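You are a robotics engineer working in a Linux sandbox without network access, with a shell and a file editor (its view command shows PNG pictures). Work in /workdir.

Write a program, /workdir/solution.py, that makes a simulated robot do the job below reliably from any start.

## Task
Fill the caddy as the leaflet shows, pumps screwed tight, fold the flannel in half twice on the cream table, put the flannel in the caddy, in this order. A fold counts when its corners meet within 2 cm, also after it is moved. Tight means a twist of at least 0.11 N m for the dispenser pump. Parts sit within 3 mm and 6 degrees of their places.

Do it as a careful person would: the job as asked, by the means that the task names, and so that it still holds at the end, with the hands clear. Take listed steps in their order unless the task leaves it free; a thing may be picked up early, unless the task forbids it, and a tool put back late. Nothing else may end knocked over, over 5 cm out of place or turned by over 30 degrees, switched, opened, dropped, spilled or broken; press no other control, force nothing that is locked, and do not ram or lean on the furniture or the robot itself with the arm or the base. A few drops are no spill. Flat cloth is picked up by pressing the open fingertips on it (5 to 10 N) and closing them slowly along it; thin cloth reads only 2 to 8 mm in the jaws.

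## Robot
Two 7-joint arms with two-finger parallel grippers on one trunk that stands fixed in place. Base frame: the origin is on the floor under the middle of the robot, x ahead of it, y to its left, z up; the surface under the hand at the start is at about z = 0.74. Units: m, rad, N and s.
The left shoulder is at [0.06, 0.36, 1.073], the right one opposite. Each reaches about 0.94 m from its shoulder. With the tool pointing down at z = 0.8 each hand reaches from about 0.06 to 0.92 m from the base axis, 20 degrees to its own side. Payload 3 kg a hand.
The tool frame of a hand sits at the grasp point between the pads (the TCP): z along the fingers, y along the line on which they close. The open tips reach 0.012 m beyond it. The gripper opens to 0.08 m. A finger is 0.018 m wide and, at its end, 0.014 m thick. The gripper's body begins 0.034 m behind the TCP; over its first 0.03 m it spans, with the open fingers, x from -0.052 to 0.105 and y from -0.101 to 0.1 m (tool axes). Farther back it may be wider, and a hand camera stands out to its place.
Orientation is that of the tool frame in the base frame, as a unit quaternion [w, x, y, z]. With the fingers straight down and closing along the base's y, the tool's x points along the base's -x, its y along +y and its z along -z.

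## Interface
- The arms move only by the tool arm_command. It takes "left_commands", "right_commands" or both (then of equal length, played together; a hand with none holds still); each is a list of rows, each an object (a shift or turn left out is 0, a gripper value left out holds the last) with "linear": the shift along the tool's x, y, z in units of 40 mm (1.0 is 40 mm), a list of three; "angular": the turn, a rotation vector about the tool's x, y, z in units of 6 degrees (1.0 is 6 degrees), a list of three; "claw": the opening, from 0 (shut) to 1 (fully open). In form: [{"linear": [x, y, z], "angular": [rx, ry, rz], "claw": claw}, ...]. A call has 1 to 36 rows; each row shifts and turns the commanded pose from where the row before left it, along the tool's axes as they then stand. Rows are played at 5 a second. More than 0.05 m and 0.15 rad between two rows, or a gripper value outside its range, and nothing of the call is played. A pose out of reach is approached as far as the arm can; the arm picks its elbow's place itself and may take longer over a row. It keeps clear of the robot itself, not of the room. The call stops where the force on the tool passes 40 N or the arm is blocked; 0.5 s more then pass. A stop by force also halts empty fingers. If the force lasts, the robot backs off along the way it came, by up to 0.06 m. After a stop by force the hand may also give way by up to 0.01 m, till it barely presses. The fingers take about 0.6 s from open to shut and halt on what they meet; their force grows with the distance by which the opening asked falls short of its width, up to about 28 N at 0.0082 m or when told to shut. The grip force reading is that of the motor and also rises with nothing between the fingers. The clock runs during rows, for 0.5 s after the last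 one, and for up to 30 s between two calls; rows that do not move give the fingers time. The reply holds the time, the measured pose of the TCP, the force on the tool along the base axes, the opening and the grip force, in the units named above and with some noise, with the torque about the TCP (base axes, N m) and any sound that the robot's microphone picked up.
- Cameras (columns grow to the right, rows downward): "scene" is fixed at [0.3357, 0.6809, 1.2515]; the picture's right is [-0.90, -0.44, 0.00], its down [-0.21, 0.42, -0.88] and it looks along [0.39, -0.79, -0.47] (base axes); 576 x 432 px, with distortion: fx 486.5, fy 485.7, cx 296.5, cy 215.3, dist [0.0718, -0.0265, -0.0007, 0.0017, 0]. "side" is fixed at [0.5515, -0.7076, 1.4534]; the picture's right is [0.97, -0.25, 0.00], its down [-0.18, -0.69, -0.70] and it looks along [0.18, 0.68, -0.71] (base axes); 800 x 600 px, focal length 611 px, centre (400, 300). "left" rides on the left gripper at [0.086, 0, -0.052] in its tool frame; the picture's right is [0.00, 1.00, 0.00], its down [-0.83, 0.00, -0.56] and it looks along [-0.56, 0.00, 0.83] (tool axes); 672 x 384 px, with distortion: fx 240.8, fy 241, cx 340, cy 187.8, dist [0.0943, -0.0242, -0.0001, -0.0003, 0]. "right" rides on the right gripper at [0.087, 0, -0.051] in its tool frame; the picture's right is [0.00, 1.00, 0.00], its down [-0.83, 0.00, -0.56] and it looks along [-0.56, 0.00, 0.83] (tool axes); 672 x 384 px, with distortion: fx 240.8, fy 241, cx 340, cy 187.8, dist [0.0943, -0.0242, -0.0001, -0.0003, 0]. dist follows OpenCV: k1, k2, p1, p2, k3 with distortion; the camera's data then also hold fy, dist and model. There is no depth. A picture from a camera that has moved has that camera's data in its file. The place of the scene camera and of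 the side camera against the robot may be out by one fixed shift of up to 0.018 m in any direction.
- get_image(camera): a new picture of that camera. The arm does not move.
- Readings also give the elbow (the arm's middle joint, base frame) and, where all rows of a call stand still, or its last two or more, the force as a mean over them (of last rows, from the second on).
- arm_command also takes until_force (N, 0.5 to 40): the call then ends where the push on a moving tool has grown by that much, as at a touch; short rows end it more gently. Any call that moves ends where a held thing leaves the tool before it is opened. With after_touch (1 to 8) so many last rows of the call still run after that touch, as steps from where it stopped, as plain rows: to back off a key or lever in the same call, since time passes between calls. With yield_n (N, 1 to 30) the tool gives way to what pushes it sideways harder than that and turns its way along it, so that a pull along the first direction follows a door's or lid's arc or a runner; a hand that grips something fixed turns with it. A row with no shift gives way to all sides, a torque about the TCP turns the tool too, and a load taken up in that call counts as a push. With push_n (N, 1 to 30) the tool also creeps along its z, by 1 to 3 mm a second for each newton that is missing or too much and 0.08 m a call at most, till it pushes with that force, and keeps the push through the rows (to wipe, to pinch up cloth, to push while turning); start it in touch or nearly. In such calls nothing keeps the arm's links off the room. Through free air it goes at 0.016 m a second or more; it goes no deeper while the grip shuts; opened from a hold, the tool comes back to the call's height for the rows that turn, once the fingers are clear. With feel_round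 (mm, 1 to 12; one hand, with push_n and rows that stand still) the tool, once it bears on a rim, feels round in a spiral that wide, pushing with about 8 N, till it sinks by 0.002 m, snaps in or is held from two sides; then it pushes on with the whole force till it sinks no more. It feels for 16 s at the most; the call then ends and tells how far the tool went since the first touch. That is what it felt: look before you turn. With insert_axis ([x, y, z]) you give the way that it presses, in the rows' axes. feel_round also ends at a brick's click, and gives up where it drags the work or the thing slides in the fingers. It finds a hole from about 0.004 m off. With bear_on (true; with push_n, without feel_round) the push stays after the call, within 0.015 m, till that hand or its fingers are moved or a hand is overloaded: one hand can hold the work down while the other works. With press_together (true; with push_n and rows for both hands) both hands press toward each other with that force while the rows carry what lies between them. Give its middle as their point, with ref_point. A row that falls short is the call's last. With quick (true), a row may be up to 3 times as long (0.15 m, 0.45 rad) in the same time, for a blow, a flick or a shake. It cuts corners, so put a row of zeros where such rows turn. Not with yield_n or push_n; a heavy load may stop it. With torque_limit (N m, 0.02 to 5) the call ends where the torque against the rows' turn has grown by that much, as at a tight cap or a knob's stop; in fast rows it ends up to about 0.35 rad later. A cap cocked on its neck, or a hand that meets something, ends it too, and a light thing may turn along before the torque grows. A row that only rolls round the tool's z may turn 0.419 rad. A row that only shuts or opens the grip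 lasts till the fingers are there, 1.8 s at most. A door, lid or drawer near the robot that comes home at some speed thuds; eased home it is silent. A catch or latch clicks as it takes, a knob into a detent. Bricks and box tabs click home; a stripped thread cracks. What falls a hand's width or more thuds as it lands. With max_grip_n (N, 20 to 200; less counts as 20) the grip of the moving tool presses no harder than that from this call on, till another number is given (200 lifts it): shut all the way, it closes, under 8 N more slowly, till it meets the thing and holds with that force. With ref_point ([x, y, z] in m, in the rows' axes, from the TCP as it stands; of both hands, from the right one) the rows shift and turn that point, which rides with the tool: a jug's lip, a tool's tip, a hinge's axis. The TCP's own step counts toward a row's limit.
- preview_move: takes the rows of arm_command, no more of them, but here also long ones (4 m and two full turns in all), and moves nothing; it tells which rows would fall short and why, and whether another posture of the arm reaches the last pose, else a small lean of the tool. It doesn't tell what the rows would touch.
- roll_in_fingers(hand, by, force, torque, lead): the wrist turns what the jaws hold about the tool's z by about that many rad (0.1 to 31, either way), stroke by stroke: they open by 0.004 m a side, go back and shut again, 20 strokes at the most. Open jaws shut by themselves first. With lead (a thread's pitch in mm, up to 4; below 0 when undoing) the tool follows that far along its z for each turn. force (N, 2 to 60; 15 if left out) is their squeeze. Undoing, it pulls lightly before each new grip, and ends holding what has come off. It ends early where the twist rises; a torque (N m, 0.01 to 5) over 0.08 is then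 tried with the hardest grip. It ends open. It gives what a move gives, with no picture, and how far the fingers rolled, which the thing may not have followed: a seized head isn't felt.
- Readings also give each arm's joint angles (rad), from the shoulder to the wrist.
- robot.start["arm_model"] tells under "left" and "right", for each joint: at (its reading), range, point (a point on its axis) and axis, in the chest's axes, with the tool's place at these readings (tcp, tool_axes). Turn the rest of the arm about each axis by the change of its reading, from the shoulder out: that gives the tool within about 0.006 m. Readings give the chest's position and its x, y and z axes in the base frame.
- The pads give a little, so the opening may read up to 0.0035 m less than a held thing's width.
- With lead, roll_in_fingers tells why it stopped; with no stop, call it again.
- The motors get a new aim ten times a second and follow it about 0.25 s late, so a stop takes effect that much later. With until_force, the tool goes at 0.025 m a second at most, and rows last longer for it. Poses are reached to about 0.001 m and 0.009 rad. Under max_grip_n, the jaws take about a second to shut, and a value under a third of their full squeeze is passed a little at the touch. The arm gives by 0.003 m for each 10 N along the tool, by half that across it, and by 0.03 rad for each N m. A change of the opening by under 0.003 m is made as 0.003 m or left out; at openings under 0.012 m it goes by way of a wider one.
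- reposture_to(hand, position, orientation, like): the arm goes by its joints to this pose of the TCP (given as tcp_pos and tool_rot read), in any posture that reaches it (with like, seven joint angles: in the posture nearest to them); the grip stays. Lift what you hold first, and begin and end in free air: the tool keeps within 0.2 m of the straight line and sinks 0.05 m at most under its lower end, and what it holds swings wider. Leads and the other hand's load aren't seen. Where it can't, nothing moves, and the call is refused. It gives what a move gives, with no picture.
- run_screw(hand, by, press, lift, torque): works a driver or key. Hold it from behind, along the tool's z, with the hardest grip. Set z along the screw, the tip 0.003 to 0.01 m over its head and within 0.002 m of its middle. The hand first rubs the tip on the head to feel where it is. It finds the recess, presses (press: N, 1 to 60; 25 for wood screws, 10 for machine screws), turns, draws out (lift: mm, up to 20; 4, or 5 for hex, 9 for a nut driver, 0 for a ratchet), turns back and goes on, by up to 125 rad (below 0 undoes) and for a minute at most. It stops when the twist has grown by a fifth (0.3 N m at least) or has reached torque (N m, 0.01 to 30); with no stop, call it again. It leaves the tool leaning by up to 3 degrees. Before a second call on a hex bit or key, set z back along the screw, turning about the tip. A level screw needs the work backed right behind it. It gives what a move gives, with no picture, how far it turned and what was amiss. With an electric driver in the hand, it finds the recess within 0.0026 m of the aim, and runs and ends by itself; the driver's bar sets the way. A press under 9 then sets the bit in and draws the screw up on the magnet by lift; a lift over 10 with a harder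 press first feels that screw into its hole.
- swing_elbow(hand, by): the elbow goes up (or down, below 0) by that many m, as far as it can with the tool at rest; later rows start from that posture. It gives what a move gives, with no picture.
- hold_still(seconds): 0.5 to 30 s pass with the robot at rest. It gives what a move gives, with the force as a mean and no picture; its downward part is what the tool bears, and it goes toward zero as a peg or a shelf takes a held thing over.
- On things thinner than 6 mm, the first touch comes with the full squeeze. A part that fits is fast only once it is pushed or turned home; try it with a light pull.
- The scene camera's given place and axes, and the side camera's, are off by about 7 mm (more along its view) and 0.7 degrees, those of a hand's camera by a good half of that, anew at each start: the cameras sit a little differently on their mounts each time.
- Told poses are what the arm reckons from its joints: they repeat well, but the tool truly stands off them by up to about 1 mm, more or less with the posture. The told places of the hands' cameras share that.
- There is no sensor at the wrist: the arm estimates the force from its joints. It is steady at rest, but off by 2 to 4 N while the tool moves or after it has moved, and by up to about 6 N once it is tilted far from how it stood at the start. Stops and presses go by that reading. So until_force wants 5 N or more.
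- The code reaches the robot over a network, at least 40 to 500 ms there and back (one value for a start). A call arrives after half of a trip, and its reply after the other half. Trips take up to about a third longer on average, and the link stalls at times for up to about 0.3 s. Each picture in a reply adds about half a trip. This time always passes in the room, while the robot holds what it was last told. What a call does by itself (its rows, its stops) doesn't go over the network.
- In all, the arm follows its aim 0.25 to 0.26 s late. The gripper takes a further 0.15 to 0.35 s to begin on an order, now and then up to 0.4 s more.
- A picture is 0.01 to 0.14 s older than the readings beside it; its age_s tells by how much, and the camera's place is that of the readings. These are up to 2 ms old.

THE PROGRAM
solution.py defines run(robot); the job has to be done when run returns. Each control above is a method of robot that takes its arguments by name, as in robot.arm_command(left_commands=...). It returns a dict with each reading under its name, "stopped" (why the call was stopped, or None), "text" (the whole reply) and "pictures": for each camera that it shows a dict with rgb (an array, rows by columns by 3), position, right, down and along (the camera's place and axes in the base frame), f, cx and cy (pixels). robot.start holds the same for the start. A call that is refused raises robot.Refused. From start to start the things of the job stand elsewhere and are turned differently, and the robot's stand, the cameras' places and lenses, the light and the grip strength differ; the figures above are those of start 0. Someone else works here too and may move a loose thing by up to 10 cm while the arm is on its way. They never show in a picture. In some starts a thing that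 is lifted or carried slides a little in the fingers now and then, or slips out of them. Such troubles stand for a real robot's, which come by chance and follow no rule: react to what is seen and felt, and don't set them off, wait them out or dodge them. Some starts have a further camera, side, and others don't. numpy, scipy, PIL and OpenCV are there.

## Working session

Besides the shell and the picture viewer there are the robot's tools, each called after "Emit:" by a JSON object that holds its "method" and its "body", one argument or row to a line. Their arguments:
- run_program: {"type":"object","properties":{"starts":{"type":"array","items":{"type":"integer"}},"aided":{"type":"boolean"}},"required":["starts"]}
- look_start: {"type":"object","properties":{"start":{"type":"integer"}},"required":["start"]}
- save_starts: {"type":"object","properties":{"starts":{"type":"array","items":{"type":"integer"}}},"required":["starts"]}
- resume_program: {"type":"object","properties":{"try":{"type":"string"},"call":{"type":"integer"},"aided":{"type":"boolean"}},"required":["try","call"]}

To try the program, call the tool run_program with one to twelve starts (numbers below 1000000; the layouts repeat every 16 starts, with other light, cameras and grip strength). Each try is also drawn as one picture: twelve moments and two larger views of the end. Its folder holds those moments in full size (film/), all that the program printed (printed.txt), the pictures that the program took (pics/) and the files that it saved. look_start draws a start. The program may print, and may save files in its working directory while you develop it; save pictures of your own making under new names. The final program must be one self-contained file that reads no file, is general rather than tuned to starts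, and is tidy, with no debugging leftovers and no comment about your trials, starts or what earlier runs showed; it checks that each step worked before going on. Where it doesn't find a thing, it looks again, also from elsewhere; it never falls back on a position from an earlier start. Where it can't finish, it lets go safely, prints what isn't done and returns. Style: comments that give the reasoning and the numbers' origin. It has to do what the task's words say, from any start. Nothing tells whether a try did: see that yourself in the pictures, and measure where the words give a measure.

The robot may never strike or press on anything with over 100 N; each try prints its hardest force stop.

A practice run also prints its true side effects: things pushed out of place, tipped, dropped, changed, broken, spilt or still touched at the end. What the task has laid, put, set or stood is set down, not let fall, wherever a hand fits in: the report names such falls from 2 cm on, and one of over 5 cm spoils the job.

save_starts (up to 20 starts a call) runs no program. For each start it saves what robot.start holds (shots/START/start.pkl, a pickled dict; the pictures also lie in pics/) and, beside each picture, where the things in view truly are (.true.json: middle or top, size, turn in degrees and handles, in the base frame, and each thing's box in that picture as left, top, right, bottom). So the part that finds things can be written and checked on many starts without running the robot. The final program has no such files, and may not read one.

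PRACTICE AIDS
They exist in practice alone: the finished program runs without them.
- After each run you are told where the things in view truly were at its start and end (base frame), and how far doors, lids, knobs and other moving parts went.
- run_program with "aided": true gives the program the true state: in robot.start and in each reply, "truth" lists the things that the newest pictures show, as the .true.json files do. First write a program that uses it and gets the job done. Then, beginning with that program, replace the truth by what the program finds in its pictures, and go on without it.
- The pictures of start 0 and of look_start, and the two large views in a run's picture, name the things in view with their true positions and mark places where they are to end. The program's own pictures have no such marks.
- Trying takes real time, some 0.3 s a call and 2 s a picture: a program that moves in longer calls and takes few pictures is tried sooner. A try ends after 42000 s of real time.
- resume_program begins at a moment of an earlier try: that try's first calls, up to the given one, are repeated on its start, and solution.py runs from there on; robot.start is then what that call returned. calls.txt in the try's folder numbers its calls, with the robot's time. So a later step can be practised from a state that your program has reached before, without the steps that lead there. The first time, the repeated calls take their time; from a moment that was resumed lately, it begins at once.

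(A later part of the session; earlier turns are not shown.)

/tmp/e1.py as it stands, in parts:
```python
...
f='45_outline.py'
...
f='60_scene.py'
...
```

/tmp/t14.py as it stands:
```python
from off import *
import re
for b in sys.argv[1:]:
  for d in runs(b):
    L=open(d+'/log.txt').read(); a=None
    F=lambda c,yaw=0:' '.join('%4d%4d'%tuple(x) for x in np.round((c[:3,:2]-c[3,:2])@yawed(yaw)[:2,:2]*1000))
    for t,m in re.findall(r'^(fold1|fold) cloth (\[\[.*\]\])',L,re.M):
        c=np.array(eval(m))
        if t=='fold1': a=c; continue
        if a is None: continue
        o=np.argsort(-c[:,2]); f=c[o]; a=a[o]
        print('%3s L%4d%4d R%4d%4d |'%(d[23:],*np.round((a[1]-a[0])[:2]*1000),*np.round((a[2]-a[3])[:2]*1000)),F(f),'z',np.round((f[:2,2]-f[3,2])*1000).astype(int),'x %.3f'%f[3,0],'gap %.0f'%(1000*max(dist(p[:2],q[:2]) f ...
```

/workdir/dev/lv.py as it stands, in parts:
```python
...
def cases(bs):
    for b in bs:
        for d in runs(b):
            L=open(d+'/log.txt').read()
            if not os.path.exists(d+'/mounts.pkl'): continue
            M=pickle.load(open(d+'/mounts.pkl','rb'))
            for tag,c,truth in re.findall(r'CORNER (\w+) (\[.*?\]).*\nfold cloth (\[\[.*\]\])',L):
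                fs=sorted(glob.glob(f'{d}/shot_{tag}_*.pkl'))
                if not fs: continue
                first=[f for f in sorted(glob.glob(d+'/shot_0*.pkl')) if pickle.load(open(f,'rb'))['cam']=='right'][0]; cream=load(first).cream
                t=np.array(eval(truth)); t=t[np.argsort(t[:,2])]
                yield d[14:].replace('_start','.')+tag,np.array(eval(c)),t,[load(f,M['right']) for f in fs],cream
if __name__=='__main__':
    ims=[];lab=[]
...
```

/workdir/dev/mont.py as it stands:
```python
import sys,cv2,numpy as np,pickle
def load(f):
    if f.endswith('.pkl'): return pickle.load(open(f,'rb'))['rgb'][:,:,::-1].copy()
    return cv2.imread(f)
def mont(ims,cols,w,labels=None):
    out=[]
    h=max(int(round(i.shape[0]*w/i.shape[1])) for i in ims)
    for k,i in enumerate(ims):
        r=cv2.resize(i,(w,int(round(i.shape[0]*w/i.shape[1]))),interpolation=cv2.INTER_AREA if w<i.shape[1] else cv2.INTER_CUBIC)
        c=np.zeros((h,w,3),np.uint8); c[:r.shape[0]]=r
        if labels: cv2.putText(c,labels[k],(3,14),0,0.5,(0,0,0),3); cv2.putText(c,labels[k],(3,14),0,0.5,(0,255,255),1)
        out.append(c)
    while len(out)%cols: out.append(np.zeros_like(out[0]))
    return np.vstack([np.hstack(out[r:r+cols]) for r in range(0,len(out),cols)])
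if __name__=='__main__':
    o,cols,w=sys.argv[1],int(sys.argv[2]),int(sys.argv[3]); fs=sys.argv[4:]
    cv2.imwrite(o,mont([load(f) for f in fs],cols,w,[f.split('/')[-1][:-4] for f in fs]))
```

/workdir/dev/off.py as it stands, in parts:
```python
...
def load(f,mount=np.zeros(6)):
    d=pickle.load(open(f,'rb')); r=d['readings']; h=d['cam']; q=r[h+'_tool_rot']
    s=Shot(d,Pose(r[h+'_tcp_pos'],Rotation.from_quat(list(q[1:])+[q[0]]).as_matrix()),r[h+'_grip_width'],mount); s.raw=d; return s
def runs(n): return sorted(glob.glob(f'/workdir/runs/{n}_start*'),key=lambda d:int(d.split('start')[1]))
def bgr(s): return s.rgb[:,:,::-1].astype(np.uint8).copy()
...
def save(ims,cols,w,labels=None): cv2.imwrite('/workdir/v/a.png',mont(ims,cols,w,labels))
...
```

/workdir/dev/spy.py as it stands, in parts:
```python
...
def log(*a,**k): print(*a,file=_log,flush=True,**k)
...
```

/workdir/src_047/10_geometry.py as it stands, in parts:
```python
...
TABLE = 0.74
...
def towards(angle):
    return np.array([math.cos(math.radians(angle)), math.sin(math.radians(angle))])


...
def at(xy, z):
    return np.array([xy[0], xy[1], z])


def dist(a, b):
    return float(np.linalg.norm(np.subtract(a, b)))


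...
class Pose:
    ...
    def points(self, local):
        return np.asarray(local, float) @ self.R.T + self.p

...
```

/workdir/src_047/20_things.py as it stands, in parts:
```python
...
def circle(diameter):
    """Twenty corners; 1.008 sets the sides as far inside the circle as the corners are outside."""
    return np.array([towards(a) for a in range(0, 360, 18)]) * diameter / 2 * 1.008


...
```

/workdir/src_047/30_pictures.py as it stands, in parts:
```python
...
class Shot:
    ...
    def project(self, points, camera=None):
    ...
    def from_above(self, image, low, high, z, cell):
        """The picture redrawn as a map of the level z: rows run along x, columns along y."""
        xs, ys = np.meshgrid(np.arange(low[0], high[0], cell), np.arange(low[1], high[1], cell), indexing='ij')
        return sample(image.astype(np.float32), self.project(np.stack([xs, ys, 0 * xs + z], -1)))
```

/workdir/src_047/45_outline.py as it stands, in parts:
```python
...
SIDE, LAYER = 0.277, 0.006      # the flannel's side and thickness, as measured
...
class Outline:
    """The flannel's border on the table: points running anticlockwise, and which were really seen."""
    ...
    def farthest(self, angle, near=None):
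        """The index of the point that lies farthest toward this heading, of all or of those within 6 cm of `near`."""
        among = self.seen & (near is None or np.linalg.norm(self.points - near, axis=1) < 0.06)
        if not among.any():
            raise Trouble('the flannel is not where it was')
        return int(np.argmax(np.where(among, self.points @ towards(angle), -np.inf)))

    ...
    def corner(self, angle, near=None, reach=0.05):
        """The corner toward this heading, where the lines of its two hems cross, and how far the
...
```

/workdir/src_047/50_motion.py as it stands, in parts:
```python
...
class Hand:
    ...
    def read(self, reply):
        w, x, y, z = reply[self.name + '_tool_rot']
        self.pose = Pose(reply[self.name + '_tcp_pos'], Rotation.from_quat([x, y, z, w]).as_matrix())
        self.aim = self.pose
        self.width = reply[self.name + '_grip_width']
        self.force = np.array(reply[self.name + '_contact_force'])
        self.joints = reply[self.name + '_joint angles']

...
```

```bash
cd /workdir; cat > /tmp/t17.py <<'E'
from off import *
import re
A=[]
for b in sys.argv[1:]:
  for d in runs(b):
    L=open(d+'/log.txt').read()
    seg=L[L.index('DONE first_fold'):]; seg=seg[:seg.index('\nfold cloth')+200]
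    a=np.array(eval(re.search(r'over1 cloth (\[\[.*\]\])',seg)[1])); m=re.search(r'shot (\d+) left\n  lower corner \[(.*)\]\n   cloth (\[\[.*\]\])',seg)
    r=np.array(list(map(float,m[2].split()))); h=np.array(eval(m[3])); f=np.array(eval(re.search(r'\nfold cloth (\[\[.*\]\])',seg)[1]))
    s=load(d+'/shot_%s.pkl'%m[1]); w=re.search(r'pinched 2 \[(.*?)\]',seg)[1]
    I=lambda v:' '.join('%4d'%x for x in np.round(np.array(v)*1000))
    print(d[23:],m[1],'err',I(r-h[3,:2]),'| moved',I((h[3]-a[3])[:2]),I((f[3]-h[3])[:2]),'| in hand top',I(h[0]-s.hand.p),'sec',I(h[1]-s.hand.p),'| top',I((f[0]-f[3])),'sec',I((f[1]-f[3])[:2]),'| rel aim',I(f[0,:2]-r),I(f[1,:2]-r),w)
    A.append(np.r_[r-h[3,:2],h[0]-s.hand.p,h[1]-s.hand.p,(f[0]-f[3])[:2],(f[1]-f[3])[:2],f[0,:2]-r,f[1,:2]-r]*1000)
A=np.array(A); print(A.mean(0)); print(A.std(0)); print(np.corrcoef(A.T)[8:12,:8])
E
./py /tmp/t17.py 047 048; ls dev/e2*.py; cat dev/e24.py | cut -c1-260
```

```text
288 050 err    0   -3 | moved   -1    8    0    0 | in hand top  -49   26   -4 sec  -49   -7   16 | top   -3    4   22 sec    1    1 | rel aim   -3    7    1    4 0.0074
289 053 err    2   -7 | moved   -1    6    0    0 | in hand top  -47   37  -14 sec  -59  -11   10 | top   -3    0   25 sec   -2   -1 | rel aim   -5    7   -4    6 0.007
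290 056 err    1   -3 | moved    0    9    0    0 | in hand top  -49   27  -11 sec  -48   -2   15 | top   -4    2   24 sec    6   -6 | rel aim   -5    5    5   -3 0.0068
291 056 err   -1   -7 | moved   -1    8    0    0 | in hand top  -48   29   -7 sec  -51   -1   15 | top   -5   -2   19 sec    1   -6 | rel aim   -4    5    2    1 0.0069
292 074 err    1   -8 | moved   -2   11    0    0 | in hand top  -55   22  -11 sec  -59   -3   12 | top   -4    1   23 sec   -1   -9 | rel aim   -5    9   -2   -1 0.0073
293 050 err    1   -5 | moved   -1    8    0    0 | in hand top  -50   34   -9 sec  -54    0   14 | top   -5    8   23 sec    2    6 | rel aim   -6   13    1   11 0.0065
294 050 err   -1   -6 | moved    0    8    0   -4 | in hand top  -46   29  -10 sec  -55   -4   14 | top   -4    5   20 sec    0   -4 | rel aim   -3    7    1   -2 0.0073
295 050 err   -1   -5 | moved   -1    7    0   -3 | in hand top  -47   24  -12 sec  -51  -10   17 | top   -3    2   22 sec    0   -4 | rel aim   -2    4    1   -2 0.007
296 056 err   -2   -3 | moved    0    7   -1    0 | in hand top  -47   31  -12 sec  -53   -4   15 | top   -5    1   20 sec   -1   -1 | rel aim   -4    4    0    2 0.007
297 050 err   -3   -7 | moved    0    7   -1   -3 | in hand top  -53   22  -12 sec  -59  -10   16 | top   -6    1   20 sec   -4  -11 | rel aim   -4    5   -2   -7 0.0072
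298 050 err    0   -3 | moved    0    6   -1    0 | in hand top  -50   26  -10 sec  -53  -11   10 | top   -3    0   21 sec    1    0 | rel aim   -4    3    0    3 0.0068
299 053 err   -2   -3 | moved    0    7    0    0 | in hand top  -50   25   -9 sec  -49   -9   13 | top   -3    2   20 sec    4   -2 | rel aim   -1    6    6    1 0.0065
300 053 err    2   -9 | moved   -1    7    0    0 | in hand top  -50   24  -12 sec  -59   -9    8 | top   -1   -5   23 sec    1   -6 | rel aim   -3    4   -1    3 0.007
301 053 err   -1   -3 | moved   -2   11   -1    0 | in hand top  -51   31  -11 sec  -54   -2   12 | top   -7    8   21 sec   -1    6 | rel aim   -7   11   -1    9 0.0065
302 050 err    0    2 | moved    0    8    0    0 | in hand top  -53   28   -6 sec  -56   -1    6 | top   -8    9   21 sec   -1    6 | rel aim   -8    7   -1    4 0.0077
303 065 err   -1   -1 | moved    0    8   -1    0 | in hand top  -50   28  -10 sec  -55   -4    8 | top   -5    8   17 sec    0    8 | rel aim   -5    9    0    9 0.007
304 065 err   -2    0 | moved    0    7    0    0 | in hand top  -50   28   -4 sec  -57  -13    4 | top   -8    5   21 sec   -3    6 | rel aim   -6    5   -1    6 0.0075
305 092 err   -3   -3 | moved    0    7    0    0 | in hand top  -50   29   -7 sec  -51   -2   12 | top   -9    1   20 sec   -1   -1 | rel aim   -6    4    2    2 0.007
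306 075 err    1   -7 | moved    0    9    0    0 | in hand top  -49   30    1 sec  -55   -6   10 | top   -2    2   25 sec    1   -2 | rel aim   -3    9    0    5 0.007
307 056 err   -4   -8 | moved    0    6   -1   -5 | in hand top  -39   20    4 sec  -60  -15   14 | top    4    8   30 sec  -13    2 | rel aim    7   11  -10    5 0.0067
308 056 err    1   -8 | moved    0    8    0    0 | in hand top  -50   25   -8 sec  -52  -11   10 | top   -2  -11   20 sec    1  -14 | rel aim   -3   -3    0   -6 0.0068
309 056 err    1   -4 | moved   -2   11    0    0 | in hand top  -52   29  -10 sec  -56   -2   13 | top   -6    7   21 sec    0    3 | rel aim   -7   11   -1    7 0.0069
310 053 err    2   -2 | moved    0    7   -1    1 | in hand top  -49   33  -19 sec  -67   -7    7 | top   -2    6   24 sec   -9    9 | rel aim   -5    8  -12   12 0.007
311 050 err    1   -8 | moved    0    7   -1    0 | in hand top  -48   27  -12 sec  -54    0   12 | top   -2   -4   23 sec    4   -8 | rel aim   -4    5    2    0 0.007
[ -0.45  -4.59 -49.44  27.78  -8.95 -55.02  -5.93  11.8   -4.     2.42  -0.58  -1.17  -3.88   6.42  -0.47   2.84]
[1.6  2.94 2.92 3.84 4.6  4.25 4.4  3.31 2.68 4.72 3.84 6.07 2.78 3.34 3.9  4.71]
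[[ 0.16 -0.57  0.66 -0.36  0.22 -0.22 -0.5   0.18]
 [-0.21  0.6   0.03  0.24  0.15 -0.23  0.21 -0.1 ]
 [ 0.29 -0.03 -0.4   0.11 -0.18  0.74  0.47  0.19]
 [-0.01  0.74  0.05  0.5   0.06 -0.27  0.13 -0.43]]
dev/e2.py
dev/e20.py
dev/e21.py
dev/e22.py
dev/e23.py
dev/e24.py
dev/e25.py
dev/e26.py
# ---- level views and unfolding from a resumed state (before the last move of the second fold)
def gaps(c): return np.round(sorted(np.linalg.norm((c[i]-c[j])[:2])*1000 for i in range(4) for j in range(i))).astype(int).tolist()
def resumed(robot,src):
    globals()['S']=Spy(robot); st=dict(robot.start); st.setdefault('arm_model',pickle.load(open('/workdir/shots/4/start.pkl','rb'))['arm_model']); st.setdefault('chest position',[0,0,1.073]); S.start=st
    A=Arms(S); M=pickle.load(open('/workdir/runs/%s/mounts.pkl'%src,'rb'))
    for h in A.hands: h.mount=M[h.name]
    pickle.dump(M,open('mounts.pkl','wb'))
    return A
def J(tag): log(tag,S.last['left_joint angles'],S.last['right_joint angles'])
def anew(self,outline,yaw):
    hand=self.left
    if self.folds == 2:
        _, tip, pose = min(self.tip_grips(outline, 0.04), key=lambda grip: grip[1].sum())
        self.nip(tip, pose, [0.019, 0.016, 0.013])
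    else:
        _, tip, pose = min(self.tip_grips(outline, 0.023), key=lambda grip: grip[1][1])
        self.nip(tip, pose, [0.0015])
    self.folds, self.last_y = 0, LINE+0.05
    y0=heading(-hand.pose.R[:, 0]); log('pinch yaw',y0,heading(outline.middle-tip),hand.width)
    lifted = hand.leaning(at(hand.pose.xy, 1.0), y0)
    way=[hand.leaning(p,yaw+d) for *p,d in ([0.62,0.42,1.16,0],[0.5,0.42,1.14,0],[0.5,0.42,0.92,0],[0.62,0.42,0.8,0],[0.76,0.36,0.775,-30],[0.78,0.22,0.765,-60],[0.7,0.02,0.765,-90])]
    self.carry([{hand: pose} for pose in [lifted, *hand.route(lifted, way[0]),way[1]]], speed=0.15, settle=2)
    self.carry([{hand: pose} for pose in way[2:]], speed=0.15)
    self.open_up(0.06)
def run(robot):
    A=resumed(robot,'035_start20'); F=Folding(A,Scene(A.right)); F.folds=2; F.last_y=0.07; hand=A.left
    try:
        inward=heading(-hand.pose.R[:,0])-90; ahead,back=towards(inward+90),-towards(inward); right=np.array([0.5945,0.0075])
        hand.move(jaw(right+back*0.044+ahead*0.058,0.785,inward,-1),speed=0.06,settle=1); F.let_go({hand: inward + 180}, 0.055, 0.7); hand.move(hand.pose.shifted(at(-back * 0.02, 0.05)), speed=0.08)
        o=F.overview(); J('over'); S.cloth('fold'); inward=wrap(o.yaw,90); corner=o.points[o.farthest(inward-135)]; log('CORNER a',corner.round(4).tolist(),round(inward,1))
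        p=viewpoint(at(corner,TABLE+0.015),inward-32,90,0.15)
        hand.travel(REST['left']); j=A.right.joints
        A.right.travel(p); J('right low'); S.tag='a_r'; A.right.look(); A.right.move(A.right.overhead(A.right.pose)); A.right.reposture(REST['right'],j); J('back')
        o=F.overview(); J('over'); S.cloth('fold')
        for i,yaw in enumerate((90,0,45,110,90,0)):
            anew(F,o,yaw); S.tag='laid%d'%i; o=F.overview(); S.cloth('laid'); F.steps=[0]; log('NEXT',F.next_step(o).__name__)
    except Exception as e: log(traceback.format_exc()); print('EXC',str(e)[:80])
```

```bash
cd /workdir; cat > /tmp/v14.py <<'E'
from off import *
import re
def cases(bs):
  for b in bs:
    for d in runs(b):
        L=open(d+'/log.txt').read(); M=pickle.load(open(d+'/mounts.pkl','rb'))
        seg=L[L.index('DONE first_fold'):]; seg=seg[:seg.index('\nfold cloth')+200]
        a=re.search(r'shot (\d+) left\nover1 cloth (\[\[.*\]\])',seg); m=re.search(r'shot (\d+) left\n  lower corner \[(.*)\]\n   cloth (\[\[.*\]\])',seg)
        f=np.array(eval(re.search(r'\nfold cloth (\[\[.*\]\])',seg)[1]))
        yield d[23:],load(d+'/shot_%s.pkl'%a[1],M['left']),np.array(eval(a[2])),load(d+'/shot_%s.pkl'%m[1],M['left']),np.array(list(map(float,m[2].split()))),np.array(eval(m[3])),f
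if __name__=='__main__':
  ims=[];lab=[]
  for n,so,a,s,r,h,f in cases(['047','048']):
    o=Outline(so,2*LAYER); print(n,((o.points[o.farthest(-135)]-a[3,:2])*1000).round(),((o.points[o.farthest(-135)]-h[3,:2])*1000).round(),((r-h[3,:2])*1000).round())
    if n in ('300','308','302','304','291','303'):
        im=cv2.resize(bgr(s),None,fx=4,fy=4,interpolation=cv2.INTER_CUBIC)
        P=lambda p:tuple(np.round((s.project(np.array(p))+0.5)*4-0.5).astype(int))
        cv2.circle(im,P(at(r,TABLE)),4,(0,0,255),-1); cv2.circle(im,P(at(h[3],TABLE)),4,(0,255,0),-1); cv2.circle(im,P(h[2]),3,(255,0,0),-1)
        u,v=P(at(h[3],TABLE)); ims.append(im[max(v-250,0):v+350,max(u-600,0):u+300]); lab.append(n)
  save(ims,3,560,lab)
E
./py /tmp/v14.py
```

```text
288 [-1. -0.] [-0. -8.] [-0. -3.]
289 [ 0. -0.] [ 1. -6.] [ 2. -7.]
290 [-5.  5.] [-5. -4.] [ 1. -3.]
291 [-4.  2.] [-3. -6.] [-1. -7.]
292 [-2.  0.] [ -0. -11.] [ 1. -8.]
293 [0. 2.] [ 1. -6.] [ 1. -5.]
294 [-5.  4.] [-5. -4.] [-1. -6.]
295 [-3.  4.] [-2. -3.] [-1. -5.]
296 [-8.  4.] [-8. -3.] [-2. -3.]
297 [-7.  1.] [-7. -6.] [-3. -7.]
298 [-4.  5.] [-4. -1.] [-0. -3.]
299 [-1.  2.] [-1. -5.] [-2. -3.]
300 [-2. -3.] [ -1. -10.] [ 2. -9.]
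301 [-2.  3.] [ 0. -8.] [-1. -3.]
302 [2. 3.] [ 2. -5.] [-0.  2.]
303 [1. 1.] [ 1. -7.] [-1. -1.]
304 [-1.  2.] [-1. -5.] [-2.  0.]
305 [-3.  5.] [-3. -2.] [-3. -3.]
306 [-2.  1.] [-2. -8.] [ 1. -7.]
307 [-7.  3.] [-7. -3.] [-4. -8.]
308 [-2. -1.] [-2. -9.] [ 1. -8.]
309 [ 4. -1.] [  6. -12.] [ 1. -4.]
310 [-0.  1.] [-0. -6.] [ 2. -2.]
311 [-1. -0.] [-1. -7.] [ 1. -8.]
```

View /workdir/v/a.png

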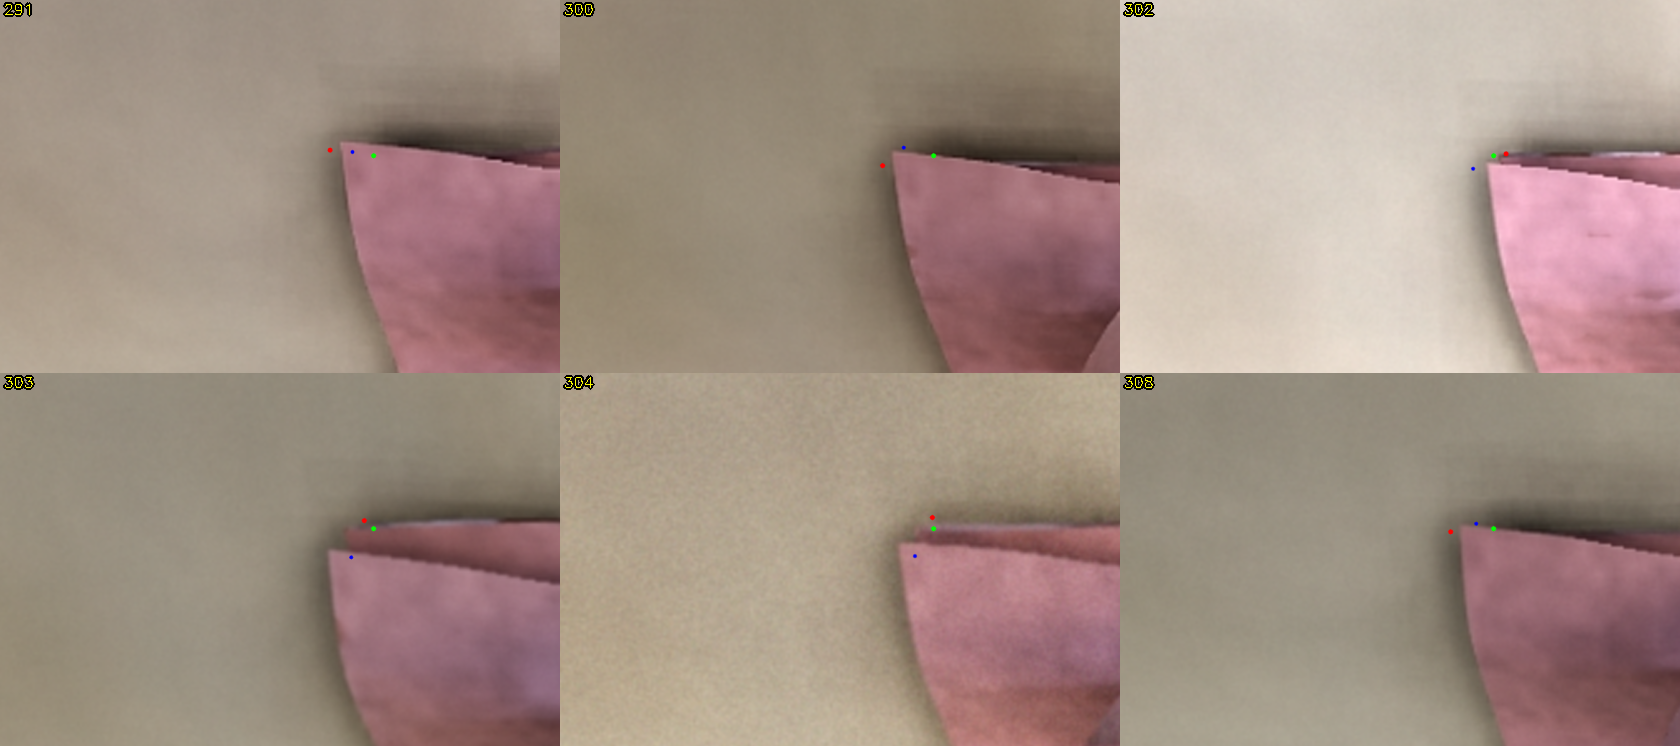

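```bash
cd /workdir; cat > /tmp/t18.py <<'E'
exec(open('/tmp/v14.py').read().split("if __name__")[0])
E={}
for n,so,a,s,r,h,f in cases(['047','048']):
    o=Outline(s,0.0); eye=s.camera.p
    est={'now':r}
    for z in (0.008,0.010,0.012):
        P=eye[:2]+(o.points[o.seen]-eye[:2])*(1-z/(eye[2]-TABLE))
        P=P[np.linalg.norm(P-r,axis=1)<0.04]
        for ang in (-135,-110): est['z%d a%d'%(z*1000,ang)]=P[np.argmax(P@towards(ang))]
    o2=Outline(s,2*LAYER)
    est['outl']=o2.points[o2.farthest(-135,near=r)]; est['corner']=o2.corner(-135,near=r)[0]
    for k,v in est.items(): E.setdefault(k,[]).append(np.r_[v-h[3,:2],v-h[2,:2],f[0,:2]-r+(v-r)-(f[3,:2]-r),f[1,:2]+(v-r)-f[3,:2],f[1,:2]+(v-r)-f[2,:2]]*1000)
print('vs lowest | vs third | would-be top-lowest | second-lowest | second-third')
for k,v in E.items(): v=np.array(v); print('%10s'%k,v.mean(0).round(1),v.std(0).round(1))
E
./py /tmp/t18.py
```

```text
vs lowest | vs third | would-be top-lowest | second-lowest | second-third
       now [-0.4 -4.6  1.6 -6.3 -4.   2.4 -0.6 -1.2  2.3 -1.7] [1.6 2.9 2.4 3.5 2.7 4.7 3.8 6.1 4.7 6.2]
  z8 a-135 [-2.7  0.2 -0.7 -1.5 -6.3  7.2 -2.9  3.6  0.   3.1] [3.5 2.7 1.1 1.6 3.1 4.4 4.4 4.7 3.5 4.1]
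  z8 a-110 [-0.6 -1.   1.4 -2.7 -4.2  6.  -0.7  2.4  2.1  1.9] [3.1 2.3 1.7 1.5 2.5 4.3 4.6 4.7 4.3 4.3]
 z10 a-135 [-3.2  1.3 -1.2 -0.4 -6.7  8.3 -3.3  4.7 -0.5  4.2] [3.4 2.7 1.1 1.6 3.  4.4 4.4 4.7 3.6 4.2]
 z10 a-110 [-1.1  0.1  0.9 -1.6 -4.7  7.1 -1.2  3.6  1.6  3.1] [3.1 2.3 1.7 1.5 2.5 4.3 4.5 4.7 4.3 4.3]
 z12 a-135 [-3.7  2.4 -1.6  0.7 -7.2  9.4 -3.8  5.8 -0.9  5.3] [3.4 2.7 1.  1.6 3.  4.4 4.3 4.7 3.6 4.2]
 z12 a-110 [-1.6  1.3  0.4 -0.4 -5.2  8.3 -1.8  4.7  1.1  4.2] [3.1 2.4 1.7 1.5 2.5 4.4 4.5 4.7 4.2 4.4]
      outl [-1.9 -1.9  0.1 -3.6 -5.5  5.1 -2.1  1.5  0.8  1. ] [3.  2.8 1.3 2.1 2.7 4.6 4.5 5.5 4.1 5.1]
    corner [-1.3  0.6  0.7 -1.1 -4.9  7.6 -1.5  4.   1.4  3.5] [2.4 2.4 1.9 1.6 2.3 4.5 4.2 5.1 4.4 4.7]
```

```bash
cd /workdir; grep -l "def tray" dev/*.py; sed -n '/^# ---- cloth\|^def gaps/,$p' runs/040_start*0/solution.py | head -40 | cut -c1-240; ls -d runs/040* | tr '\n' ' '; ./py /tmp/t14.py 040 2>&1 | tail -14; grep -h "^\[" runs/040_*/printed.txt runs/035_*/printed.txt | tr '\n' ' '
```

```text
dev/e19.py
# ---- cloth trials: fold, low views, unfold on purpose, fold again
def gaps(c): return np.round(sorted(np.linalg.norm((c[i]-c[j])[:2])*1000 for i in range(4) for j in range(i))).astype(int).tolist()
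def lc(*a,f=lower_corner): r=f(*a); log('  lower corner',r); S.cloth('  '); return r
lower_corner=lc
def low_views(F,o,tag):
    hand=F.left; inward=wrap(o.yaw,90); corner=o.points[o.farthest(inward-135)]; log('CORNER',tag,corner.round(4).tolist(),round(inward,1))
    for yaw in(-25,-65):
        p=viewpoint(at(corner,TABLE+0.013),inward+yaw,80,0.12)
        hand.travel(p) if yaw==-25 else hand.move(p,settle=1); S.tag='%s_%d'%(tag,-yaw); hand.look()
    return gaps(S.cloth('fold'))[-1]
def unfold(F,o,var):
    hand=F.left; inward=wrap(o.yaw,90); corner=o.points[o.farthest(inward-135)]
    for h in(0.019,0.016,0.013):
        p=Pose(at(corner+towards(inward+45)*0.04,TABLE+TIP+h),tool(inward+45))
        hand.travel(p.raised_to(0.81),0.035); hand.move(p,speed=0.04,settle=1,pressing=True); f=hand.force
        F.arms.play({hand: [p.shifted(UP * 0.0003 * (k % 2)) for k in range(8)]},[*np.linspace(0.035, 0.0, 7)[1:], None, None], pressing=True)
        hand.move(p.shifted(UP*0.04),speed=0.08,settle=1); log('TRY',h,f,hand.width)
        if hand.width>HELD: break
    F.holders=[hand]; F.folds=0; F.last_y=LINE
    if var==0: way=((0.72,LINE+0.3,1.16,30),(0.67,LINE+0.2,0.96,60),(0.645,LINE+0.09,0.82,80),(0.66,LINE-0.11,0.765,100))
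    elif var==1: way=((0.7,LINE+0.1,1.16,45),(0.82,LINE+0.22,1.1,0),(0.7,LINE+0.3,0.9,-30),(0.645,LINE+0.27,0.79,0),(0.645,LINE+0.195,0.765,30),(0.645,LINE+0.09,0.765,80),(0.66,LINE-0.11,0.765,100))
    else: way=((0.66,LINE+0.1,0.9,20),(0.66,LINE+0.33,0.85,-20),(0.645,LINE+0.33,0.78,0),(0.645,LINE+0.195,0.765,30),(0.645,LINE+0.09,0.765,80),(0.66,LINE-0.11,0.765,100))
    F.carry([{hand: hand.pose.raised_to(CRUISE)}]+[{hand: hand.leaning([x,y,z],yaw)} for x,y,z,yaw in way], speed=0.15); F.open_up(0.06)
STARTS=[0,4,5,16,20,21,32,36,37,48,52,53]
def run(robot):
    globals()['S']=Spy(robot); A=Arms(S); sc=Scene(A.right); F=Folding(A,sc); t0=time.time(); k=STARTS.index(start_number()); out=[]; var=(k+k//3)%3; log('VAR',var)
    try:
        F.keep_clear(F.overview()); sc.calibrate(); sc.calibrate_by_caddy(A.left); pickle.dump({h.name:h.mount for h in A.hands},open('mounts.pkl','wb')); sc.heaps=[]
        ns=F.next_step
        def next_step(o): r=ns(o); S.cloth('fold1' if F.folds==1 else 'step'); log('STEP',r.__name__,S.n); return r
        F.next_step=next_step
        o=retried(F.fold,F.put_down,2); out.append(low_views(F,o,'a')); sc.heaps=[]
        unfold(F,o,var); F.steps=[]; log('UNFOLDED')
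        o=retried(F.fold,F.put_down,1); out.append(low_views(F,o,'b'))
    except Exception as e: log(traceback.format_exc()); print('EXC',str(e)[:80])
    print(var,out,[s.__name__[:4] for s in F.steps],round(time.time()-t0))
"""Fill the basin caddy as its leaflet shows, fold the flannel twice and lay it in the tray."""
import collections
import contextlib
import functools
runs/040_start0 runs/040_start16 runs/040_start20 runs/040_start21 runs/040_start32 runs/040_start36 runs/040_start37 runs/040_start4 runs/040_start48 runs/040_start5 runs/040_start52 runs/040_start53   0 L  -1 -24 R  -6   5 |   -5  -3   -5  -3   -7   4 z [20 12] x 0.606 gap 8 order [0 1 2 3]
  4 L  -3 -31 R  -4   3 |   -2   4    1   7   -5   2 z [23 13] x 0.607 gap 8 order [0 1 2 3]
  5 L  -2 -25 R  -7   4 |   -5   0   -6   4   -8   3 z [25 12] x 0.611 gap 9 order [0 1 2 3]
 16 L  -5 -32 R   0   1 |   -3  10   -3  19    0   0 z [19 12] x 0.606 gap 19 order [0 1 2 3]
 20 L   3 -29 R   4   4 |   -7  16    4  11    2   3 z [23 13] x 0.603 gap 17 order [0 1 2 3]
 21 L  -2 -33 R   8  -1 |   -1   0    3   0    6  -3 z [23 12] x 0.604 gap 8 order [0 1 2 3]
 32 L  -4 -33 R  -3  -1 |    8  -1    0   4   -5  -2 z [29 12] x 0.608 gap 13 order [0 1 2 3]
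 36 L  -8 -34 R   1   1 |   -4  10   -4  22    0   0 z [23 12] x 0.601 gap 22 order [0 1 2 3]
 37 L  -3 -28 R  -5   4 |   -1  -2    4  -5   -7   2 z [24 12] x 0.609 gap 13 order [0 1 2 3]
 48 L   4 -26 R  -2   4 |   -6   8    3   8   -2   3 z [20 13] x 0.609 gap 10 order [0 1 2 3]
 52 L  -1 -37 R   4   3 |   -6   3    1   6    3   0 z [22 13] x 0.605 gap 9 order [0 1 2 3]
 53 L  -4 -28 R  -3   1 |   -1  -3   -2   4   -4  -1 z [22 12] x 0.611 gap 7 order [0 1 2 3]
[14, 21] 1588 206.1 [7, 10] 1495 193.8 [20, 24] 1562 202.5 [8, 9] 1663 235.4 [11, 4] 1633 207.1 [18, 15] 1624 215.8 [25, 24] 1622 217.9 [22, 28] 1598 207.6 [8, 10] 1405 187.6 [6, 11] 1465 184.1 [24, 25] 1654 222.4 [23, 23] 1660 222.2 
```

```bash
cd /workdir; cut -c1-240 dev/e19.py; sed -n '/^def laying_fix\|^def tray/,$p' runs/035_start0/solution.py | head -30 | cut -c1-220 | diff - <(sed -n '/^def tray/,$p' dev/e19.py | cut -c1-220) | head -5
```

```text
# ---- cloth trials in layout 4: fold variants, tray variants, truth at each stage
import os
ORDER=None
def gaps(c): return np.round(sorted(np.linalg.norm((c[i]-c[j])[:2])*1000 for i in range(4) for j in range(i))).astype(int).tolist()
def look(h,tag): S.tag=tag; return h.look()
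def lc(*a,f=lower_corner): r=f(*a); log('  lower corner',r); S.cloth('  '); return r
lower_corner=lc
def ne(o,i,f=near_edge): r=f(o,i); log('  near edge',r); S.cloth('  edge'); return r
near_edge=ne
def stage(h,tag): look(h,tag); log('HAND',tag,h.pose.p.round(4).tolist(),h.width); return S.cloth('st_'+tag)
def first_fold(self, outline):
    half = self.take_hem(outline.corner(135)[0], outline.corner(-135)[0], P['slack']) + 0.0015
    self.hang(half)
    self.carry([self.abreast(half, 0.62, 0.93), self.abreast(half, 0.812, 0.84, 20), self.abreast(half, 0.715, 0.8)], speed=0.12, settle=1)
    for short, z in P.get('looks',((0.018, 0.778), (0.0, 0.775))):
        left, right = (lower_corner(hand.look(), 0, -90 * side) for hand, side in self.sides.items())
        inward = heading(left - right) - 90
        if abs(dist(left, right) - SIDE) > 0.03 or abs(wrap(inward)) > 20:
            raise Trouble('the lower hem does not lie flat')
        x, y = (left + right) / 2 + towards(inward) * (P['land'] + short) - towards(inward + 90) * (P['slack'] / 2 + P['lat'])
        self.carry([self.abreast(half - P['slack'] / 2, x, z, 0, y, inward + P['turn'])], speed=0.07, settle=1)
    stage(self.right,'f1held')
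    self.let_go({hand: inward for hand in self.sides}, 0.045)
    self.folds = 1
def second_fold(self, outline):
    S.cloth('fold1'); hand = self.left
    left, right = (outline.points[outline.farthest(angle)] for angle in (135, -135))
    inward = heading(right - left)
    ahead, back, depth = towards(inward + 90), -towards(inward), 0.06
    self.arms.insist(hand.move(jaw(left + ahead * depth - back * 0.02, TABLE + 0.11, inward, -1), opening=0.05, settle=1))
    close = Outline(hand.look(), 2 * LAYER)
    corner = close.points[close.farthest(inward - 135)]
    if dist(corner, left) > 0.035:
        raise Trouble('the flannel is not where it was')
    PINCHES[2]=(P['open'],0.009,0.0065)
    self.pinch({hand: (close.edge_point(corner, ahead, depth, back), inward, -1)}, 2); stage(hand,'f2pinch')
    def over(xy, z):
        return {hand: jaw(xy + ahead * depth, z, inward, -1)}
    middle = (corner + right) / 2
    self.carry([over(middle + back * 0.045, 0.835), over(middle - back * 0.005, 0.84), over(right + back * (P['back']+0.018), 0.797)], speed=0.1, settle=1)
    with contextlib.suppress(Trouble):
        seen = lower_corner(hand.look(), inward + 180, inward + 90)
        right = seen if dist(seen, right) < 0.03 else right
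    self.carry([over(right + back * P['back'] - ahead * 0.002, 0.785)], speed=0.06, settle=1)
    self.let_go({hand: inward + 180}, 0.055, 0.7)
    hand.move(hand.pose.shifted(at(-back * 0.02, 0.05)), speed=0.08)
    self.folds = 2
Folding.first_fold=first_fold; Folding.second_fold=second_fold
def tray(W,o):
    global OVERHANG
    OVERHANG=P['over']; hand=W.right; caddy=W.scene.caddy.pose; lean=P['grip']
    W.slide_to_brink(o)
    way=W.laying(caddy.points([TRAY_X,0,0.0])[:2],caddy.yaw+90,P['rel']); log('CADDY',caddy.p,caddy.yaw,way[-1].p,tilt_of(way[-1]),'#%d'%S.k)
    W.clamp(lean); stage(hand,'shut')
    W.carry([jaw([x, hand.pose.p[1]], z, 0, -1, lean * share) for x, z, share in ((0.565, 0.8, 0.8), (0.61, 0.87, 0.3), (0.63, 0.93, 0.0))], speed=0.1); stage(hand,'up')
    over = hand.leaning(at(way[0].xy, 1.04), heading(-way[0].R[:, 0]))
    W.carry([hand.pose.raised_to(1.04), over, *way[:2]], speed=0.15, settle=2); stage(hand,'hang')
    W.carry(way[2:4], speed=0.07); stage(hand,'half')
    W.carry(way[4:], speed=0.07, settle=1); stage(hand,'laid')
    hand.grip(LET_GO); stage(hand,'open')
    hand.move(hand.pose.shifted(hand.pose.R[:, 2] * -0.05), speed=0.05); W.folding.holders=[]
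    S.tag='end'; W.check_in_tray(); return S.cloth('st_end')
FV=[dict(slack=0.023,lat=0.0,turn=-5,land=0.029,open=0.058,back=0.044),
    dict(slack=0.019,lat=0.003,turn=-5,land=0.029,open=0.058,back=0.044),
    dict(slack=0.017,lat=0.0,turn=-4.5,land=0.029,open=0.048,back=0.037)]
TV=[dict(over=0.028,grip=20,rel=20),dict(over=0.036,grip=20,rel=20),dict(over=0.036,grip=10,rel=20),dict(over=0.032,grip=30,rel=30)]
def run(robot):
    global P
    globals()['S']=Spy(robot); A=Arms(S); sc=Scene(A.right); F=Folding(A,sc); W=Stowing(F); t0=time.time(); k=start_number()//16%12; out=[]
    P={**FV[k%3],**TV[k%4]}; log('VAR','F%d T%d'%(k%3,k%4),P)
    try:
        F.keep_clear(F.overview()); sc.calibrate(); sc.calibrate_by_caddy(A.left); pickle.dump({h.name:h.mount for h in A.hands},open('mounts.pkl','wb')); sc.heaps=[]
        retried(F.fold,F.put_down,2); o=F.overview(); out.append(gaps(S.cloth('fold'))[-1]); A.left.travel(REST['left'])
        out.append(gaps(tray(W,o))[-1])
    except Exception as e: log(traceback.format_exc()); print('EXC',str(e)[:80])
    print(out,round(time.time()-t0),S.last['time'])
0a1,28
> def tray(W,o):
>     global OVERHANG
>     OVERHANG=P['over']; hand=W.right; caddy=W.scene.caddy.pose; lean=P['grip']
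>     W.slide_to_brink(o)sed: can't read runs/035_start0/solution.py: No such file or directory
```

```bash
cd /workdir; cat > /tmp/v15.py <<'E'
exec(open('/tmp/v14.py').read().split("if __name__")[0])
ims=[];lab=[]
for n,so,a,s,r,h,f in cases(sys.argv[1:]):
    im=so.from_above(so.rgb[:,:,::-1],(0.58,-0.025),(0.78,0.295),TABLE+0.012,0.0007)[::-1,::-1]
    im=np.clip((im-im.mean())*1.6+150,0,255).astype(np.uint8)
    ims.append(im.copy()); lab.append('%s L%d,%d g%.0f'%(n,*np.round((a[1]-a[0])[:2]*1000),1000*max(dist(p[:2],q[:2]) for p in f for q in f)))
save(ims,6,300,lab)
E
./py /tmp/v15.py 047 048
```

```text
(no output)
```

View /workdir/v/a.png

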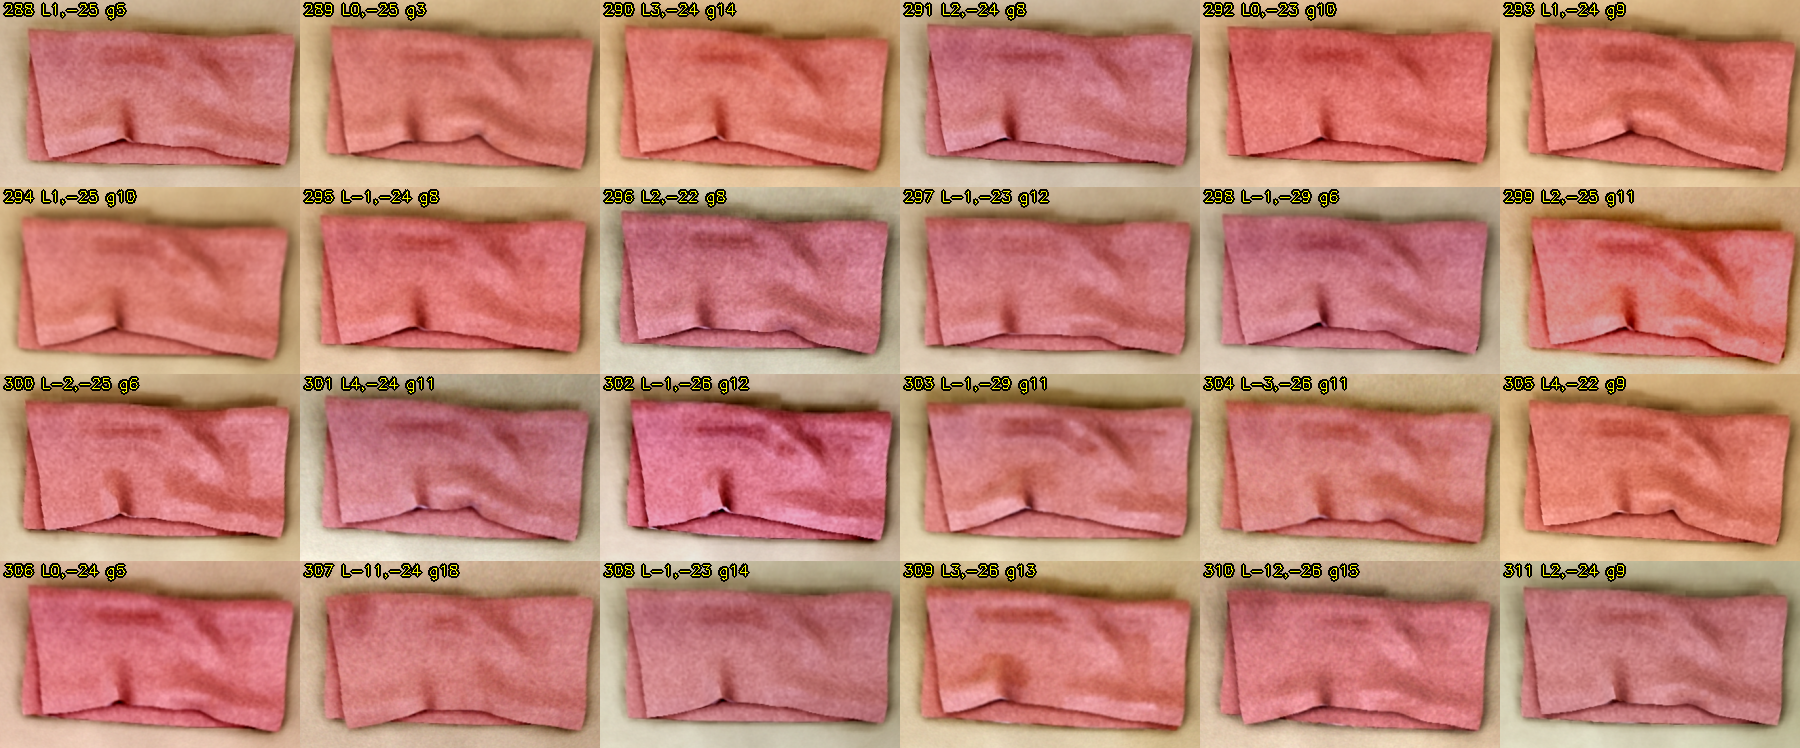

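```bash
cd /workdir; cat > /tmp/t19.py <<'E'
from off import *
import re
A=[]
for b in sys.argv[1:]:
  for d in runs(b):
    L=open(d+'/log.txt').read(); seg=L[:L.index('DONE first_fold')]
    ms=re.findall(r'shot (\d+) (\w+)\n  lower corner \[(.*)\]\n   cloth (\[\[.*\]\])',seg)[-4:]
    a=np.array(eval(re.search(r'over1 cloth (\[\[.*\]\])',L)[1])); w=re.findall(r'pinched 1 \[(.*?)\]',seg)[-1]
    I=lambda v:' '.join('%4d'%x for x in np.round(np.array(v)*1000))
    V=lambda m:np.array(list(map(float,m[2].split()))); C=lambda m:np.array(eval(m[3]))
    l,r=ms[2],ms[3]; hl,hr=(load(d+'/shot_%s.pkl'%m[0]).hand.p for m in (l,r)); h0=load(d+'/shot_%s.pkl'%ms[0][0]).hand.p
    print(d[23:],'errL',I(V(l)-C(l)[0,:2]),'errR',I(V(r)-C(r)[3,:2]),'| LL0',I(C(ms[0])[0,:2]),'moved',I((C(l)[0]-C(ms[0])[0])[:1]),I((a[0]-C(l)[0])[:1]),'| tailL',I(C(ms[0])[1]-h0),'/',I(C(l)[1]-hl),'tailR',I(C(r)[2]-hr),'| L',I((a[1]-a[0])[:2]),'R',I((a[2]-a[3])[:2]),w)
E
./py /tmp/t19.py 047 048
```

```text
288 errL    0   -1 errR   -1    1 | LL0  611  268 moved    1    1 | tailL   -1   15  -11 /    0   15  -11 tailR   -2  -15  -11 | L    1  -25 R    0    3 0.0041, 0.0044
289 errL   -3   -2 errR   -2    2 | LL0  615  271 moved    2    0 | tailL   -1   14  -10 /    0   15  -10 tailR   -3  -13  -10 | L    0  -25 R   -2    2 0.0061, 0.0061
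290 errL    0    0 errR   -1    1 | LL0  611  272 moved    0    1 | tailL    0   14   -9 /    1   14   -9 tailR   -3  -15  -11 | L    3  -24 R   -5    3 0.0042, 0.0042
291 errL    1    3 errR   -3    1 | LL0  615  268 moved    2    0 | tailL    0   13  -11 /    1   13  -10 tailR   -3  -16  -10 | L    2  -24 R   -3    1 0.0043, 0.0043
292 errL   -1    0 errR   -2    4 | LL0  614  268 moved    1    0 | tailL   -1   14  -11 /    0   13  -11 tailR   -3  -15  -10 | L    0  -23 R   -3    4 0.0046, 0.0046
293 errL   -2    0 errR   -2    4 | LL0  614  267 moved    2    1 | tailL   -1   14  -11 /    1   15  -11 tailR   -3  -15  -10 | L    1  -24 R   -1    4 0.0058, 0.005
294 errL    1    2 errR   -2    3 | LL0  609  275 moved    0    1 | tailL   -1   13  -10 /    2   13  -10 tailR   -3  -15  -11 | L    1  -25 R   -3    4 0.0043, 0.0044
295 errL   -3   -1 errR   -1    2 | LL0  612  274 moved    1    0 | tailL   -1   14   -9 /    1   14   -9 tailR   -3  -14  -11 | L   -1  -24 R   -4    3 0.0045, 0.0062
296 errL   -1   -1 errR   -2    2 | LL0  615  274 moved    0    1 | tailL   -1   16   -9 /    1   16  -10 tailR   -2  -14  -11 | L    2  -22 R   -6    4 0.0046, 0.0044
297 errL   -2    0 errR   -1    1 | LL0  611  270 moved    0    1 | tailL   -1   13  -11 /   -1   14  -11 tailR   -2  -15  -11 | L   -1  -23 R   -6    2 0.0041, 0.0041
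298 errL   -4   -2 errR   -1    0 | LL0  612  273 moved    1    0 | tailL   -1   14  -10 /    1   15  -11 tailR   -2  -13  -10 | L   -1  -29 R   -4    5 0.004, 0.004
299 errL    1    2 errR   -2    2 | LL0  610  268 moved    1    1 | tailL   -1   13  -11 /    1   13  -12 tailR   -3  -16  -10 | L    2  -25 R   -6    7 0.004, 0.004
300 errL   -2   -1 errR   -1    2 | LL0  615  272 moved    1    0 | tailL    0   15  -10 /    1   14  -10 tailR   -2  -15  -11 | L   -2  -25 R   -3    0 0.0041, 0.0041
301 errL    0    1 errR   -1    2 | LL0  615  272 moved    1    0 | tailL   -2   14  -11 /    0   14  -10 tailR   -3  -14  -10 | L    4  -24 R   -3    4 0.0055, 0.0055
302 errL    4    2 errR    0    0 | LL0  614  269 moved    2    0 | tailL   -1   15  -12 /    0   15  -11 tailR   -3  -13  -11 | L   -1  -26 R    1    2 0.0045, 0.0045
303 errL    1    2 errR    0   -1 | LL0  611  269 moved    2    0 | tailL   -2   13  -11 /    0   13  -11 tailR   -2  -14  -10 | L   -1  -29 R    2    0 0.0042, 0.0062
304 errL   -3   -2 errR   -2    1 | LL0  614  273 moved    1    0 | tailL   -1   14  -11 /    0   14  -11 tailR   -3  -15  -10 | L   -3  -26 R    1    1 0.006, 0.006
305 errL    3    3 errR   -3    5 | LL0  611  270 moved    2    1 | tailL   -1   13  -11 /    0   14  -11 tailR   -3  -16  -11 | L    4  -22 R   -3    5 0.0043, 0.0045
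306 errL   -1    1 errR   -1    1 | LL0  614  271 moved    1    1 | tailL   -1   14  -11 /    1   14  -10 tailR   -3  -15  -11 | L    0  -24 R   -2    2 0.0042, 0.0042
307 errL   -1    2 errR   -3    4 | LL0  614  267 moved    0    1 | tailL    0   14  -10 /    1   13  -11 tailR   -2  -14  -10 | L  -11  -24 R   -6    3 0.0042, 0.0042
308 errL    0    0 errR   -2    4 | LL0  613  268 moved    1    0 | tailL   -1   14  -10 /    1   15  -10 tailR   -3  -14  -10 | L   -1  -23 R   -3    2 0.0046, 0.0049
309 errL    1    0 errR    0    0 | LL0  612  272 moved    1    1 | tailL   -1   15  -11 /    0   14  -11 tailR   -3  -15  -11 | L    3  -26 R    4   -1 0.0041, 0.0041
310 errL    2   -1 errR   -1    2 | LL0  614  272 moved    1    1 | tailL   -1   15   -9 /    1   15   -9 tailR   -4  -15  -10 | L  -12  -26 R    1    0 0.0042, 0.0042
311 errL   -1   -1 errR    0    0 | LL0  613  273 moved    1    0 | tailL    0   15  -11 /    1   15  -11 tailR   -3  -14  -11 | L    2  -24 R   -1    0 0.0043, 0.0043
```

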